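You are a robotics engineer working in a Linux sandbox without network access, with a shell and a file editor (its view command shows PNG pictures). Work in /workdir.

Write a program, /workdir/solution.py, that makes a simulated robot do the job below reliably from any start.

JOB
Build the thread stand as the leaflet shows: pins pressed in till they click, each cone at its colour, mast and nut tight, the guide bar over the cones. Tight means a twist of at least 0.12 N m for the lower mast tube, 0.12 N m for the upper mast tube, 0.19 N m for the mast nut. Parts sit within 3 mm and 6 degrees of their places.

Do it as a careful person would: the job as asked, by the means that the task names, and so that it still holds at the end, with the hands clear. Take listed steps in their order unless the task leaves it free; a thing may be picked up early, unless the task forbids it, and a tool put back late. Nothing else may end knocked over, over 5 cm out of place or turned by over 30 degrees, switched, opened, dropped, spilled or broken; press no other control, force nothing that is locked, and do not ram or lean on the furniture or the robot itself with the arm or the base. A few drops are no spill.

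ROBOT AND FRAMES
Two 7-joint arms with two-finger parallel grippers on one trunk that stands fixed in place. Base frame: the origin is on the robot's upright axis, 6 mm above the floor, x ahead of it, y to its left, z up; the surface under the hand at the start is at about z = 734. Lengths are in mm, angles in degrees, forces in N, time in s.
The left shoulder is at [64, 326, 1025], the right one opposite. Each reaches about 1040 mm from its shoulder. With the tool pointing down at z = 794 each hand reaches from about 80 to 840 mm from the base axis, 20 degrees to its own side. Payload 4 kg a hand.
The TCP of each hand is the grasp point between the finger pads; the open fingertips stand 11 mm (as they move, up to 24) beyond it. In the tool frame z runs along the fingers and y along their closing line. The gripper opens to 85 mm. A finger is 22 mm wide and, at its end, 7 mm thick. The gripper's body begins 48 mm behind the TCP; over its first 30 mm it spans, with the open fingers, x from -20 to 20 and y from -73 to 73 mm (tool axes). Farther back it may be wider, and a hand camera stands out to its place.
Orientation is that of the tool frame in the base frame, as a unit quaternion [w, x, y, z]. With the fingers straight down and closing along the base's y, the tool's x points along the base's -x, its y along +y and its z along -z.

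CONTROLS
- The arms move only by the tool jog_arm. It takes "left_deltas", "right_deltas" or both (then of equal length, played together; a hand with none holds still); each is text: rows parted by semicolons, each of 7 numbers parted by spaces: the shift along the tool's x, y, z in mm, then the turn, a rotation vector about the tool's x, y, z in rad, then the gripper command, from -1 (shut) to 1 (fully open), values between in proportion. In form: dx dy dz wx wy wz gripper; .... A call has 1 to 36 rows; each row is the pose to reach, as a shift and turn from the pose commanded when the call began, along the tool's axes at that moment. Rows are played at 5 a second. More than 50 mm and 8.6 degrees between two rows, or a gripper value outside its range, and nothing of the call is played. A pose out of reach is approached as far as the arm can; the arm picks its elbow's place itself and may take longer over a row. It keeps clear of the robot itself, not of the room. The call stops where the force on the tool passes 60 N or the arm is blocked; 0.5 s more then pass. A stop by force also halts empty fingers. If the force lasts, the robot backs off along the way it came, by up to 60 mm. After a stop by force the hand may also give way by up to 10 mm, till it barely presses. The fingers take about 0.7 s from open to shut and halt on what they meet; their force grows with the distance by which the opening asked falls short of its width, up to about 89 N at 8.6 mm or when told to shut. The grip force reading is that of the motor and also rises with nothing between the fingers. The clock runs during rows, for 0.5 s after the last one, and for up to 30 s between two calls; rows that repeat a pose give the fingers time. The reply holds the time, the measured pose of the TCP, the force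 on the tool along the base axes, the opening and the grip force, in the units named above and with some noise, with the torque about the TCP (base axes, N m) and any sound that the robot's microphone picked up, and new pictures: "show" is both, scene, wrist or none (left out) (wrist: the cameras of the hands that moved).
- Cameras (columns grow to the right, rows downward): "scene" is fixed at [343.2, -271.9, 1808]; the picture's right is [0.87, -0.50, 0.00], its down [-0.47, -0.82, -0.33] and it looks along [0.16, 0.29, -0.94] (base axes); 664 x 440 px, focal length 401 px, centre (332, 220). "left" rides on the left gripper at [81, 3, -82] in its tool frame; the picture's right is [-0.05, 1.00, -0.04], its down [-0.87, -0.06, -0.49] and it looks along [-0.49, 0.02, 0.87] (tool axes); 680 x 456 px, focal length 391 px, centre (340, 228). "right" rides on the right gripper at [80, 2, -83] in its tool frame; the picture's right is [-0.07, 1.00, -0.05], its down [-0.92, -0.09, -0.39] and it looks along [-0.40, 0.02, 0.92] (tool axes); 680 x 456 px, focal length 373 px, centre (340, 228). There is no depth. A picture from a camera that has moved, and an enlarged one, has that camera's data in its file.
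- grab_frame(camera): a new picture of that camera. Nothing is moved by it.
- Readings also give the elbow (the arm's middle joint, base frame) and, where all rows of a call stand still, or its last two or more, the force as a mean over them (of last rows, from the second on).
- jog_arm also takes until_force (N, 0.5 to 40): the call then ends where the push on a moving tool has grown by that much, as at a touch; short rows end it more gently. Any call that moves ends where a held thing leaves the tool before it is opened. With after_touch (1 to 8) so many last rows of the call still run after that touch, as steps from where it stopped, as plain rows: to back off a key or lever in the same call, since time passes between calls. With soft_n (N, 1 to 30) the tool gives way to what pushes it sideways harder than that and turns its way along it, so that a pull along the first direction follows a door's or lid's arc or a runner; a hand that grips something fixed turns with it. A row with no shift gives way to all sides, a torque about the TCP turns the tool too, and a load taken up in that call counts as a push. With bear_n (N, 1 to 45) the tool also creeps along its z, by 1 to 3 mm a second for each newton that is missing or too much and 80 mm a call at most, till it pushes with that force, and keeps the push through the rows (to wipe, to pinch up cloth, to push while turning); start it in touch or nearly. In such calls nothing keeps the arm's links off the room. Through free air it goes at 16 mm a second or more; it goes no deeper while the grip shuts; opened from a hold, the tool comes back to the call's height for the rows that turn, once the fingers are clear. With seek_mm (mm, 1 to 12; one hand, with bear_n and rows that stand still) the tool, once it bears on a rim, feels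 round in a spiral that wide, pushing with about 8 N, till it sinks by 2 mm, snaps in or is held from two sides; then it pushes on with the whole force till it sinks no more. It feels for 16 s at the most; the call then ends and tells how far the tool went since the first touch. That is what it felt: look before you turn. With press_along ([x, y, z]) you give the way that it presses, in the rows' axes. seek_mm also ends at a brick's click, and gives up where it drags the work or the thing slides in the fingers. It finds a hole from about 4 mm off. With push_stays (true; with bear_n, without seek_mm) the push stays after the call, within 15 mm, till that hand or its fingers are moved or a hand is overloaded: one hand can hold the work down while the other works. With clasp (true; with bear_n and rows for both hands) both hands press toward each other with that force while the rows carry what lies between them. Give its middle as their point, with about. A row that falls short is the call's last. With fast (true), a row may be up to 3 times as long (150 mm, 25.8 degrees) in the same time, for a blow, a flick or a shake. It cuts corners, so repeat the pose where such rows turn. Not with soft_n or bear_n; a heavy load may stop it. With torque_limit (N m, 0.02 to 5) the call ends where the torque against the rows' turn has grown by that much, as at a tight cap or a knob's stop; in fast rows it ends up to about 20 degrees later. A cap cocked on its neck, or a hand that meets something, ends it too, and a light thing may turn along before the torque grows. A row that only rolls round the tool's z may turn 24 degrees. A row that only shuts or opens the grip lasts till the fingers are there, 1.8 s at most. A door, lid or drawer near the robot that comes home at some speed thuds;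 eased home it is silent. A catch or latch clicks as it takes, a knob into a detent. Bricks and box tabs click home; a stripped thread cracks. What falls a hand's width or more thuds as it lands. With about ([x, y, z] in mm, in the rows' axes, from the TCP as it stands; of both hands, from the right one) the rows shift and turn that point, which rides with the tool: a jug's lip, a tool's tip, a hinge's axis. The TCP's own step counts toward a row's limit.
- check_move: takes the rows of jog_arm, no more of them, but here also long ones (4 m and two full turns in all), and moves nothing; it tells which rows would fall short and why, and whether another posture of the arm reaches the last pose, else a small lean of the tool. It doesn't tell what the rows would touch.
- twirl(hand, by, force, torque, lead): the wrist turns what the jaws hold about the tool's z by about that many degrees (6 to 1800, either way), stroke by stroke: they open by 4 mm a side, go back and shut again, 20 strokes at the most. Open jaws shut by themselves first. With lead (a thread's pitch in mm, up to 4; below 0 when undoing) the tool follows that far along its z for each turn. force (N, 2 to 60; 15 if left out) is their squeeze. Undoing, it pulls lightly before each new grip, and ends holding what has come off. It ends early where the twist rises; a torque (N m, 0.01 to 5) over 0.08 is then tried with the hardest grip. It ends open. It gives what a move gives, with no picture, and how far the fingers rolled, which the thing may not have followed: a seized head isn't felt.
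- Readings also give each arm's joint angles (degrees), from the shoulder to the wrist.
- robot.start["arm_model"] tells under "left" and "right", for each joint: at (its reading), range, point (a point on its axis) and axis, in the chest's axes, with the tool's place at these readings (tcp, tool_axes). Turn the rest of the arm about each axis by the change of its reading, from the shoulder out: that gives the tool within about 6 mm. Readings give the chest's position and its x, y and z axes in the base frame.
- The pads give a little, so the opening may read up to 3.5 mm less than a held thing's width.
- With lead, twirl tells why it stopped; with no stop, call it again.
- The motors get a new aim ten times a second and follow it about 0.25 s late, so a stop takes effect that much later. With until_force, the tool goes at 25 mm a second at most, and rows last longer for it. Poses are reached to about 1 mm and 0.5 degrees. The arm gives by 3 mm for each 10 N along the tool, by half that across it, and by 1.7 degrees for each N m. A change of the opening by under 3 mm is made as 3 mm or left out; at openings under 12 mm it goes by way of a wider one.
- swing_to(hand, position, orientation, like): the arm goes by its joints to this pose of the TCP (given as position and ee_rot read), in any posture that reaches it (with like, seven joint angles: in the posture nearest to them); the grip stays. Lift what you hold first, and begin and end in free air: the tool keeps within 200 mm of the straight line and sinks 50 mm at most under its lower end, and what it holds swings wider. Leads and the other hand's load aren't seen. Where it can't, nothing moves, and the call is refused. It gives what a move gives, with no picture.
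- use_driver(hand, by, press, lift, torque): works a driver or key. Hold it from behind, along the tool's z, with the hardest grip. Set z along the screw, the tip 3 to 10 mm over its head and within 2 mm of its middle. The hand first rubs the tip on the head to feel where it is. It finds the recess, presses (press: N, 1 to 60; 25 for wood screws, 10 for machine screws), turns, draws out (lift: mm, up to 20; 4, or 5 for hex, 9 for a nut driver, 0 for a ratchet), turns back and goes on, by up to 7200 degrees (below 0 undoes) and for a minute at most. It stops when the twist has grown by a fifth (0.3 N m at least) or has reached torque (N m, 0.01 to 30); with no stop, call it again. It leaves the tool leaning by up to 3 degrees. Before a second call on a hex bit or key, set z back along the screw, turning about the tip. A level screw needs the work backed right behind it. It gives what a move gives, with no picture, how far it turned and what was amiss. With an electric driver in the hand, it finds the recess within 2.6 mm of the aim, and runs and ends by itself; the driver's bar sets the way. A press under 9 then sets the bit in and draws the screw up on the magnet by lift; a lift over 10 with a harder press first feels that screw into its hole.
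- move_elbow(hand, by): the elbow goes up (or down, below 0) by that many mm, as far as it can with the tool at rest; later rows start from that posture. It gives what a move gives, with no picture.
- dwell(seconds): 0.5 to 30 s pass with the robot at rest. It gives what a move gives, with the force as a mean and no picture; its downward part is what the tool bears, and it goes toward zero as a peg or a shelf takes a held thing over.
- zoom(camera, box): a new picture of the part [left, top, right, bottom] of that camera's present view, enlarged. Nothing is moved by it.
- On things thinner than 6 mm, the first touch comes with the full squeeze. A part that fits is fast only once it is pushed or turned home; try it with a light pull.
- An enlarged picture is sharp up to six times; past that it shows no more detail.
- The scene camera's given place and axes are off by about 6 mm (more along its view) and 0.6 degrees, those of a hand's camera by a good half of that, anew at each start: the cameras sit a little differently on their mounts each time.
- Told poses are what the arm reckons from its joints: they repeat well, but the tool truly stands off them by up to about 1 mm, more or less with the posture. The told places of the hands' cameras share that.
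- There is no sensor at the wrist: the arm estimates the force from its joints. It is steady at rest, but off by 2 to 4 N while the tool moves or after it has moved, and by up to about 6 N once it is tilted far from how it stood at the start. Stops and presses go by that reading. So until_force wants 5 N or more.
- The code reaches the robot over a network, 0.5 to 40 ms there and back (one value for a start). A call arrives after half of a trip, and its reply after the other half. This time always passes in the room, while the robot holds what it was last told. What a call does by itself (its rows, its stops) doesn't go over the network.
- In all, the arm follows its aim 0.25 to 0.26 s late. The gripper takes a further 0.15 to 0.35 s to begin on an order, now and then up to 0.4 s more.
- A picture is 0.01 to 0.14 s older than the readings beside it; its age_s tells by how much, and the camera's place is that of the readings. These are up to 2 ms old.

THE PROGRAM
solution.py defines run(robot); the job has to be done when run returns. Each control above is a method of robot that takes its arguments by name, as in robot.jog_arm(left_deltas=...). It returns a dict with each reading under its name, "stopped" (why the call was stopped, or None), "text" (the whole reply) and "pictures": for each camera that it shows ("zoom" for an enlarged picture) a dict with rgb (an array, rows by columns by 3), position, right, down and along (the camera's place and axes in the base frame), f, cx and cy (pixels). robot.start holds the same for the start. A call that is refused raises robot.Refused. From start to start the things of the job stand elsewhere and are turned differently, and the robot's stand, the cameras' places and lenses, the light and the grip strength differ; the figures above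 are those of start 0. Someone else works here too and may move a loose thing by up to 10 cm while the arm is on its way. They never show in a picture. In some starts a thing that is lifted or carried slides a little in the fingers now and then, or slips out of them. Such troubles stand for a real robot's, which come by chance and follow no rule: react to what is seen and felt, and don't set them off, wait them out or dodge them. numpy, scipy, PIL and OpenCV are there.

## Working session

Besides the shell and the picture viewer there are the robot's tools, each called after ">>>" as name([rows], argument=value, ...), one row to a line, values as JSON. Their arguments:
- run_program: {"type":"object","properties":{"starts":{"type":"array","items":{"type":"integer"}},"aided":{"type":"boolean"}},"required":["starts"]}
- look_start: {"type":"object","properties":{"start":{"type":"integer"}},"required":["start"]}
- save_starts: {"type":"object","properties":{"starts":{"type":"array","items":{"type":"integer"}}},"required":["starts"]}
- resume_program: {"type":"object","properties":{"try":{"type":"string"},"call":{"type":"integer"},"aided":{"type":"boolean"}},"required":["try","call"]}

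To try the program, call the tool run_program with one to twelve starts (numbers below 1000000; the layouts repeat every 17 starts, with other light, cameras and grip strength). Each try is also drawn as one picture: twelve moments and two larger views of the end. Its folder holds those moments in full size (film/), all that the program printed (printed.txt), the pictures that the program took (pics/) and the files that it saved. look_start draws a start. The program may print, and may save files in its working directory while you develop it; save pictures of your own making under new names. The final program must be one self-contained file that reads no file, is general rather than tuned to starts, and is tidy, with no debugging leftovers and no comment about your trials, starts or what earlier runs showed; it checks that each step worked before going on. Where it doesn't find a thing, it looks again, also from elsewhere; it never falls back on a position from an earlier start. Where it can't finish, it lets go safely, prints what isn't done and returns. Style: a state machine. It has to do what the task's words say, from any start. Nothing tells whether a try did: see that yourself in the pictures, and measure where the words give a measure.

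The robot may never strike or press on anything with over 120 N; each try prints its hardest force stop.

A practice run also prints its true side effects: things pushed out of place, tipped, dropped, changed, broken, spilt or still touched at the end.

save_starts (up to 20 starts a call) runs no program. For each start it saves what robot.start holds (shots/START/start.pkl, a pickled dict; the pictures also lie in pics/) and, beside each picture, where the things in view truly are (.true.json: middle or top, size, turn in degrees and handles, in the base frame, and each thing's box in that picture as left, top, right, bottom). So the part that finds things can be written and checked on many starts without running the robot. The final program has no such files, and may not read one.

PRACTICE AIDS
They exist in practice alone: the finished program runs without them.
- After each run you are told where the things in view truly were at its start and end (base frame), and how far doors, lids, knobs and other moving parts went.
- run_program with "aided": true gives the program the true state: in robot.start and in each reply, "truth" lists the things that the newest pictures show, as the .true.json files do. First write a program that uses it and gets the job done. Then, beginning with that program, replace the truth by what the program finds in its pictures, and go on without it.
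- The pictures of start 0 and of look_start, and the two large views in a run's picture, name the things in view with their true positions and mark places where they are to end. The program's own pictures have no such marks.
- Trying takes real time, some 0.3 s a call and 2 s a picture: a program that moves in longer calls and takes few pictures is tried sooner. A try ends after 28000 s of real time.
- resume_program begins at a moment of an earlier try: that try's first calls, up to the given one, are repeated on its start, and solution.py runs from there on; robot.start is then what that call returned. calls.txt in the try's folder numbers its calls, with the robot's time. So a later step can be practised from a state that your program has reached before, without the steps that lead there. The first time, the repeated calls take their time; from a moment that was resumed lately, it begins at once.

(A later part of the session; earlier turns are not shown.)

>>> run_program(starts=[199,204,190,195,196,197,198,201])

```text
start 199: the program ran to its end; ended at 992 s after 462 calls; force stops 0; side effects: none; picture: runs/027_start199/film.png
truly, at the start (base frame, mm): thread stand base middle [583.0, 157.0, 755.0], turned 175.0 degrees; cone holder middle [547.0, 576.0, 766.0], turned -138.0 degrees; red thread cone middle [683.0, -151.0, 793.0], turned -138.0 degrees; cone holder middle [494.0, 522.0, 766.0], turned -143.0 degrees; yellow thread cone middle [485.0, -151.0, 793.0], turned -41.0 degrees; cone holder middle [427.0, 316.0, 757.0], turned 124.0 degrees; green thread cone middle [656.0, -307.0, 784.0], turned -24.0 degrees; cone holder middle [526.0, 383.0, 766.0], turned 64.0 degrees; blue thread cone middle [511.0, -365.0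, 763.0], turned -154.0 degrees; thread guide bar middle [648.0, 479.0, 757.0], turned 95.0 degrees; spool pin middle [540.0, 539.0, 790.0], turned 6.0 degrees; spool pin middle [545.0, 501.0, 790.0], turned 6.0 degrees; spool pin middle [549.0, 463.0, 790.0], turned -8.0 degrees; spool pin middle [531.0, 424.0, 788.0], turned 148.0 degrees; lower mast tube middle [672.0, -53.0, 803.0], turned -59.0 degrees; upper mast tube middle [574.0, -57.0, 811.0], turned -42.0 degrees
truly, at the end (base frame, mm): thread stand base middle [594.0, 166.0, 755.0], turned 155.0 degrees; red thread cone middle [687.0, 142.0, 808.0], turned -73.0 degrees; yellow thread cone middle [632.0, 169.0, 808.0], turned -6.0 degrees; green thread cone middle [574.0, 194.0, 808.0], turned 51.0 degrees; blue thread cone middle [516.0, 222.0, 808.0], turned 173.0 degrees; thread guide bar middle [590.0, 156.0, 957.0], turned 154.0 degrees; lower mast tube middle [580.0, 135.0, 812.0], turned 137.0 degrees; upper mast tube middle [580.0, 135.0, 915.0], turned 124.0 degrees; mast nut middle [580.0, 135.0, 972.0], turned -116.0 degrees; thread cone board middle [588.0, -151.0, 751.0], turned -88.0 degrees; spool pin board middle [560.0, 484.0, 753.0], turned -84.0 degrees; small yellow t-shirt middle [839.0, -270.0, 753.0], its own corners (two of the hem, then the upper outer ends) [[802.0, -164.0, 756.0], [878.0, -158.0, 750.0], [903.0, -235.0, 751.0], [772.0, -247.0, 753.0]], the middle of its top edge [825.0, -160.0, 752.0], 27% lying open
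[462] The thread stand is built.

start 204: the program ran to its end; ended at 1147 s after 529 calls; force stops 0; side effects: none; picture: runs/027_start204/film.png
truly, at the start (base frame, mm): thread stand base middle [641.0, 28.0, 747.0], turned 56.0 degrees; cone holder middle [540.0, 480.0, 757.0], turned 175.0 degrees; red thread cone middle [660.0, -273.0, 783.0], turned 80.0 degrees; cone holder middle [571.0, 401.0, 757.0], turned 55.0 degrees; yellow thread cone middle [524.0, -274.0, 783.0], turned -59.0 degrees; cone holder middle [537.0, 362.0, 757.0], turned -157.0 degrees; green thread cone middle [678.0, -394.0, 783.0], turned -44.0 degrees; cone holder middle [504.0, 239.0, 757.0], turned 77.0 degrees; blue thread cone middle [574.0, -456.0, 775.0], turned 177.0 degrees; thread guide bar middle [705.0, 352.0, 749.0], turned 39.0 degrees; spool pin middle [626.0, 401.0, 781.0], turned -10.0 degrees; spool pin middle [595.0, 360.0, 779.0], turned 69.0 degrees; spool pin middle [614.0, 327.0, 781.0], turned -10.0 degrees; spool pin middle [584.0, 309.0, 779.0], turned 170.0 degrees; lower mast tube middle [675.0, -195.0, 793.0], turned 79.0 degrees; upper mast tube middle [627.0, -208.0, 801.0], turned -178.0 degrees
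truly, at the end (base frame, mm): thread stand base middle [640.0, 26.0, 747.0], turned 49.0 degrees; cone holder middle [673.0, 38.0, 768.0], turned 125.0 degrees; red thread cone middle [593.0, -54.0, 798.0], turned 106.0 degrees; yellow thread cone middle [634.0, -7.0, 798.0], turned 13.0 degrees; green thread cone middle [674.0, 38.0, 798.0], turned -15.0 degrees; cone holder middle [633.0, -8.0, 768.0], turned 6.0 degrees; blue thread cone middle [714.0, 85.0, 798.0], turned -93.0 degrees; thread guide bar middle [633.0, 32.0, 944.0], turned 50.0 degrees; spool pin middle [673.0, 38.0, 777.0], turned -51.0 degrees; spool pin middle [633.0, -8.0, 777.0], turned 139.0 degrees; lower mast tube middle [615.0, 47.0, 802.0], turned -7.0 degrees; upper mast tube middle [615.0, 47.0, 902.0], turned 75.0 degrees; mast nut middle [615.0, 47.0, 959.0], turned -151.0 degrees; spool pin board middle [630.0, 344.0, 744.0], turned -100.0 degrees
[529] The thread stand is built.

start 190: the program ran to its end; ended at 1107 s after 570 calls; force stops 0; side effects: none; picture: runs/027_start190/film.png
truly, at the start (base frame, mm): thread stand base middle [714.0, 194.0, 763.0], turned 106.0 degrees; cone holder middle [541.0, 606.0, 774.0], turned -119.0 degrees; red thread cone middle [749.0, -239.0, 802.0], turned 50.0 degrees; cone holder middle [502.0, 523.0, 774.0], turned -68.0 degrees; yellow thread cone middle [566.0, -225.0, 793.0], turned 116.0 degrees; cone holder middle [531.0, 427.0, 774.0], turned 158.0 degrees; green thread cone middle [760.0, -87.0, 802.0], turned 142.0 degrees; cone holder middle [484.0, 367.0, 774.0], turned -56.0 degrees; blue thread cone middle [656.0, -281.0, 802.0], turned -70.0 degrees; thread guide bar middle [621.0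, 519.0, 766.0], turned 86.0 degrees; spool pin middle [557.0, 553.0, 799.0], turned 1.0 degrees; spool pin middle [563.0, 514.0, 799.0], turned 8.0 degrees; spool pin middle [569.0, 475.0, 799.0], turned -176.0 degrees; spool pin middle [575.0, 436.0, 799.0], turned 8.0 degrees; lower mast tube middle [683.0, -31.0, 813.0], turned 51.0 degrees; upper mast tube middle [761.0, -32.0, 821.0], turned -75.0 degrees
truly, at the end (base frame, mm): thread stand base middle [703.0, 201.0, 763.0], turned 105.0 degrees; cone holder middle [695.0, 299.0, 786.0], turned -124.0 degrees; red thread cone middle [747.0, 113.0, 817.0], turned -29.0 degrees; cone holder middle [729.0, 174.0, 786.0], turned -159.0 degrees; yellow thread cone middle [729.0, 173.0, 817.0], turned 101.0 degrees; green thread cone middle [712.0, 236.0, 817.0], turned 137.0 degrees; cone holder middle [746.0, 112.0, 786.0], turned -9.0 degrees; blue thread cone middle [695.0, 300.0, 817.0], turned 35.0 degrees; thread guide bar middle [693.0, 197.0, 972.0], turned 103.0 degrees; spool pin middle [746.0, 112.0, 795.0], turned 25.0 degrees; lower mast tube middle [669.0, 192.0, 821.0], turned -102.0 degrees; upper mast tube middle [669.0, 192.0, 928.0], turned 161.0 degrees; mast nut middle [669.0, 192.0, 987.0], turned -98.0 degrees; spool pin board middle [581.0, 496.0, 761.0], turned -82.0 degrees
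[270] Setback: the left arm stopped in row 12 (left hand): the held thing left the tool; the commanded pose is now t
[304] Setback: the left arm stopped in row 11 (left hand): the held thing left the tool; the commanded pose is now t
[419] Setback: the right arm stopped in row 7 (right hand): the held thing left the tool; the commanded pose is now 
[570] The thread stand is built.

start 195: the program ran to its end; ended at 954 s after 430 calls; force stops 0; side effects: none; picture: runs/027_start195/film.png
truly, at the start (base frame, mm): thread stand base middle [546.0, 23.0, 748.0], turned 97.0 degrees; cone holder middle [478.0, 490.0, 750.0], turned 51.0 degrees; red thread cone middle [612.0, -426.0, 786.0], turned -10.0 degrees; cone holder middle [434.0, 354.0, 758.0], turned 128.0 degrees; yellow thread cone middle [468.0, -375.0, 786.0], turned 122.0 degrees; cone holder middle [539.0, 205.0, 758.0], turned 126.0 degrees; green thread cone middle [643.0, -325.0, 786.0], turned -112.0 degrees; cone holder middle [657.0, 179.0, 750.0], turned 94.0 degrees; blue thread cone middle [474.0, -432.0, 786.0], turned -111.0 degrees; thread guide bar middle [591.0, 354.0, 750.0], turned 113.0 degrees; spool pin middle [505.0, 378.0, 783.0], turned -111.0 degrees; spool pin middle [514.0, 340.0, 783.0], turned 13.0 degrees; spool pin middle [523.0, 302.0, 783.0], turned 13.0 degrees; spool pin middle [532.0, 263.0, 783.0], turned -180.0 degrees; lower mast tube middle [603.0, -206.0, 797.0], turned -177.0 degrees; upper mast tube middle [537.0, -207.0, 805.0], turned 15.0 degrees
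truly, at the end (base frame, mm): thread stand base middle [547.0, 22.0, 748.0], turned 97.0 degrees; red thread cone middle [578.0, -72.0, 802.0], turned 28.0 degrees; cone holder middle [561.0, 56.0, 770.0], turned 95.0 degrees; yellow thread cone middle [568.0, -8.0, 802.0], turned 100.0 degrees; green thread cone middle [561.0, 57.0, 802.0], turned -65.0 degrees; cone holder middle [568.0, -8.0, 770.0], turned -29.0 degrees; blue thread cone middle [553.0, 122.0, 802.0], turned -11.0 degrees; thread guide bar middle [536.0, 21.0, 956.0], turned 96.0 degrees; spool pin middle [560.0, 57.0, 780.0], turned -20.0 degrees; spool pin middle [568.0, -8.0, 780.0], turned 158.0 degrees; lower mast tube middle [512.0, 18.0, 806.0], turned -45.0 degrees; upper mast tube middle [512.0, 18.0, 912.0], turned 147.0 degrees; mast nut middle [512.0, 18.0, 972.0], turned -38.0 degrees; spool pin board middle [533.0, 324.0, 745.0], turned -77.0 degrees; thread cone board middle [538.0, -313.0, 743.0], turned -92.0 degrees
[430] The thread stand is built.

start 196: the program ran to its end; ended at 1119 s after 490 calls; force stops 0; side effects: none; picture: runs/027_start196/film.png
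truly, at the start (base frame, mm): thread stand base middle [602.0, 93.0, 752.0], turned 122.0 degrees; cone holder middle [399.0, 523.0, 763.0], turned -58.0 degrees; red thread cone middle [681.0, -196.0, 789.0], turned -27.0 degrees; cone holder middle [389.0, 417.0, 763.0], turned 118.0 degrees; yellow thread cone middle [481.0, -256.0, 789.0], turned -94.0 degrees; cone holder middle [378.0, 328.0, 763.0], turned 153.0 degrees; green thread cone middle [712.0, -371.0, 781.0], turned -104.0 degrees; cone holder middle [413.0, 279.0, 763.0], turned -11.0 degrees; blue thread cone middle [619.0, -390.0, 781.0], turned 67.0 degrees; thread guide bar middle [518.0, 434.0, 755.0], turned 74.0 degrees; spool pin middle [410.0, 467.0, 785.0], turned -107.0 degrees; spool pin middle [445.0, 432.0, 787.0], turned 141.0 degrees; spool pin middle [455.0, 395.0, 787.0], turned 49.0 degrees; spool pin middle [466.0, 358.0, 787.0], turned 17.0 degrees; lower mast tube middle [624.0, -112.0, 800.0], turned -42.0 degrees; upper mast tube middle [546.0, -124.0, 808.0], turned 105.0 degrees
truly, at the end (base frame, mm): thread stand base middle [602.0, 93.0, 752.0], turned 122.0 degrees; red thread cone middle [667.0, 22.0, 805.0], turned 14.0 degrees; yellow thread cone middle [634.0, 75.0, 805.0], turned -122.0 degrees; green thread cone middle [600.0, 129.0, 805.0], turned -22.0 degrees; blue thread cone middle [568.0, 183.0, 805.0], turned 179.0 degrees; thread guide bar middle [594.0, 86.0, 956.0], turned 120.0 degrees; lower mast tube middle [573.0, 74.0, 809.0], turned 106.0 degrees; upper mast tube middle [573.0, 74.0, 913.0], turned -137.0 degrees; mast nut middle [573.0, 74.0, 971.0], turned 45.0 degrees; spool pin board middle [464.0, 417.0, 749.0], turned -73.0 degrees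; thread cone board middle [576.0, -203.0, 747.0], turned -83.0 degrees; thread stand leaflet middle [791.0, 214.0, 871.0], turned -80.0 degrees
[490] The thread stand is built.

start 197: the program ran to its end; ended at 1124 s after 519 calls; force stops 0; side effects: none; picture: runs/027_start197/film.png
truly, at the start (base frame, mm): thread stand base middle [717.0, 16.0, 751.0], turned 84.0 degrees; cone holder middle [550.0, 472.0, 762.0], turned -120.0 degrees; red thread cone middle [708.0, -316.0, 788.0], turned -50.0 degrees; cone holder middle [582.0, 393.0, 762.0], turned -64.0 degrees; yellow thread cone middle [487.0, -297.0, 779.0], turned 41.0 degrees; cone holder middle [588.0, 314.0, 762.0], turned -155.0 degrees; green thread cone middle [653.0, -466.0, 779.0], turned 1.0 degrees; cone holder middle [556.0, 238.0, 753.0], turned -162.0 degrees; blue thread cone middle [631.0, -359.0, 788.0], turned -74.0 degrees; thread guide bar middle [756.0, 342.0, 753.0], turned 83.0 degrees; spool pin middle [662.0, 423.0, 785.0], turned 61.0 degrees; spool pin middle [668.0, 386.0, 785.0], turned -147.0 degrees; spool pin middle [673.0, 350.0, 785.0], turned 9.0 degrees; spool pin middle [689.0, 287.0, 783.0], turned -109.0 degrees; lower mast tube middle [668.0, -227.0, 798.0], turned -76.0 degrees; upper mast tube middle [730.0, -228.0, 806.0], turned -118.0 degrees
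truly, at the end (base frame, mm): thread stand base middle [666.0, 40.0, 751.0], turned 78.0 degrees; red thread cone middle [664.0, -53.0, 804.0], turned -51.0 degrees; yellow thread cone middle [676.0, 7.0, 803.0], turned 40.0 degrees; cone holder middle [676.0, 7.0, 773.0], turned -135.0 degrees; green thread cone middle [689.0, 68.0, 803.0], turned 30.0 degrees; cone holder middle [663.0, -54.0, 774.0], turned 156.0 degrees; blue thread cone middle [702.0, 128.0, 803.0], turned 14.0 degrees; thread guide bar middle [656.0, 41.0, 949.0], turned 76.0 degrees; spool pin middle [676.0, 6.0, 782.0], turned -23.0 degrees; spool pin middle [664.0, -54.0, 783.0], turned -180.0 degrees; lower mast tube middle [633.0, 47.0, 806.0], turned 117.0 degrees; upper mast tube middle [633.0, 47.0, 908.0], turned 55.0 degrees; mast nut middle [633.0, 47.0, 964.0], turned -170.0 degrees; spool pin board middle [684.0, 370.0, 748.0], turned -81.0 degrees; thread cone board middle [653.0, -286.0, 747.0], turned -96.0 degrees
[519] The thread stand is built.

start 198: the program ran to its end; ended at 1096 s after 520 calls; force stops 0; side effects: none; picture: runs/027_start198/film.png
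truly, at the start (base frame, mm): thread stand base middle [714.0, 53.0, 745.0], turned -10.0 degrees; cone holder middle [580.0, 492.0, 756.0], turned 65.0 degrees; red thread cone middle [611.0, -244.0, 781.0], turned -53.0 degrees; cone holder middle [547.0, 372.0, 756.0], turned -146.0 degrees; yellow thread cone middle [806.0, -228.0, 781.0], turned -88.0 degrees; cone holder middle [725.0, 274.0, 752.0], turned -74.0 degrees; green thread cone middle [755.0, -403.0, 773.0], turned -122.0 degrees; cone holder middle [499.0, 292.0, 756.0], turned 121.0 degrees; blue thread cone middle [660.0, -293.0, 781.0], turned 92.0 degrees; thread guide bar middle [661.0, 406.0, 747.0], turned 75.0 degrees; spool pin middle [595.0, 450.0, 779.0], turned 147.0 degrees; spool pin middle [591.0, 413.0, 779.0], turned -6.0 degrees; spool pin middle [587.0, 377.0, 779.0], turned -107.0 degrees; spool pin middle [584.0, 340.0, 779.0], turned -171.0 degrees; lower mast tube middle [688.0, -145.0, 792.0], turned -158.0 degrees; upper mast tube middle [781.0, -118.0, 799.0], turned 129.0 degrees
truly, at the end (base frame, mm): thread stand base middle [653.0, 54.0, 745.0], turned 0.0 degrees; red thread cone middle [561.0, 38.0, 796.0], turned -23.0 degrees; cone holder middle [684.0, 38.0, 767.0], turned 105.0 degrees; yellow thread cone middle [623.0, 39.0, 796.0], turned -58.0 degrees; green thread cone middle [684.0, 38.0, 796.0], turned -57.0 degrees; cone holder middle [623.0, 38.0, 767.0], turned 71.0 degrees; blue thread cone middle [746.0, 38.0, 796.0], turned 152.0 degrees; thread guide bar middle [653.0, 64.0, 942.0], turned -1.0 degrees; spool pin middle [623.0, 38.0, 775.0], turned -134.0 degrees; spool pin middle [684.0, 38.0, 775.0], turned 157.0 degrees; lower mast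 tube middle [653.0, 88.0, 800.0], turned 124.0 degrees; upper mast tube middle [653.0, 88.0, 900.0], turned 2.0 degrees; mast nut middle [653.0, 88.0, 956.0], turned -174.0 degrees; spool pin board middle [603.0, 394.0, 743.0], turned -96.0 degrees; thread cone board middle [724.0, -213.0, 741.0], turned -80.0 degrees
[520] The thread stand is built.

start 201: the program ran to its end; ended at 1090 s after 512 calls; force stops 0; side effects: none; picture: runs/027_start201/film.png
truly, at the start (base frame, mm): thread stand base middle [639.0, -21.0, 762.0], turned 0.0 degrees; cone holder middle [757.0, 428.0, 773.0], turned 166.0 degrees; red thread cone middle [618.0, -390.0, 800.0], turned -67.0 degrees; cone holder middle [625.0, 384.0, 773.0], turned 88.0 degrees; yellow thread cone middle [498.0, -333.0, 800.0], turned -52.0 degrees; cone holder middle [644.0, 300.0, 773.0], turned 149.0 degrees; green thread cone middle [589.0, -504.0, 792.0], turned -138.0 degrees; cone holder middle [653.0, 225.0, 773.0], turned -111.0 degrees; blue thread cone middle [461.0, -418.0, 800.0], turned -23.0 degrees; thread guide bar middle [780.0, 324.0, 764.0], turned 88.0 degrees; spool pin middle [731.0, 374.0, 796.0], turned -76.0 degrees; spool pin middle [704.0, 350.0, 798.0], turned 80.0 degrees; spool pin middle [699.0, 311.0, 798.0], turned 124.0 degrees; spool pin middle [694.0, 272.0, 798.0], turned -7.0 degrees; lower mast tube middle [658.0, -246.0, 811.0], turned 1.0 degrees; upper mast tube middle [591.0, -203.0, 820.0], turned -84.0 degrees
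truly, at the end (base frame, mm): thread stand base middle [618.0, 5.0, 762.0], turned 3.0 degrees; red thread cone middle [523.0, -18.0, 816.0], turned -34.0 degrees; cone holder middle [587.0, -15.0, 785.0], turned -8.0 degrees; yellow thread cone middle [587.0, -15.0, 816.0], turned -39.0 degrees; green thread cone middle [651.0, -10.0, 816.0], turned -54.0 degrees; blue thread cone middle [717.0, -7.0, 816.0], turned 71.0 degrees; thread guide bar middle [617.0, 15.0, 971.0], turned 2.0 degrees; spool pin middle [522.0, -19.0, 794.0], turned -113.0 degrees; spool pin middle [587.0, -15.0, 794.0], turned -33.0 degrees; lower mast tube middle [616.0, 40.0, 820.0], turned 94.0 degrees; upper mast tube middle [616.0, 40.0, 927.0], turned -59.0 degrees; mast nut middle [616.0, 40.0, 986.0], turned 108.0 degrees; thread cone board middle [582.0, -317.0, 757.0], turned -93.0 degrees; spool pin board middle [716.0, 328.0, 759.0], turned -97.0 degrees
[465] Setback: the mast nut does not go onto its seat
[468] Setback: the mast nut is caught
[512] The thread stand is built.
```

```bash
cd /workdir; ls; ls runs | tail -12; wc -l src/*.py
```

```text
dev
pics
runs
shots
solution.py
src
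start0
v
026_start199
026_start202
026_start204
026_start210
027_start190
027_start195
027_start196
027_start197
027_start198
027_start199
027_start201
027_start204
   102 src/10_geometry.py
   182 src/20_shapes.py
   180 src/30_vision.py
   237 src/35_finding.py
   191 src/40_arm.py
   368 src/50_bench.py
   262 src/60_planning.py
   594 src/70_builder.py
  2116 total
```

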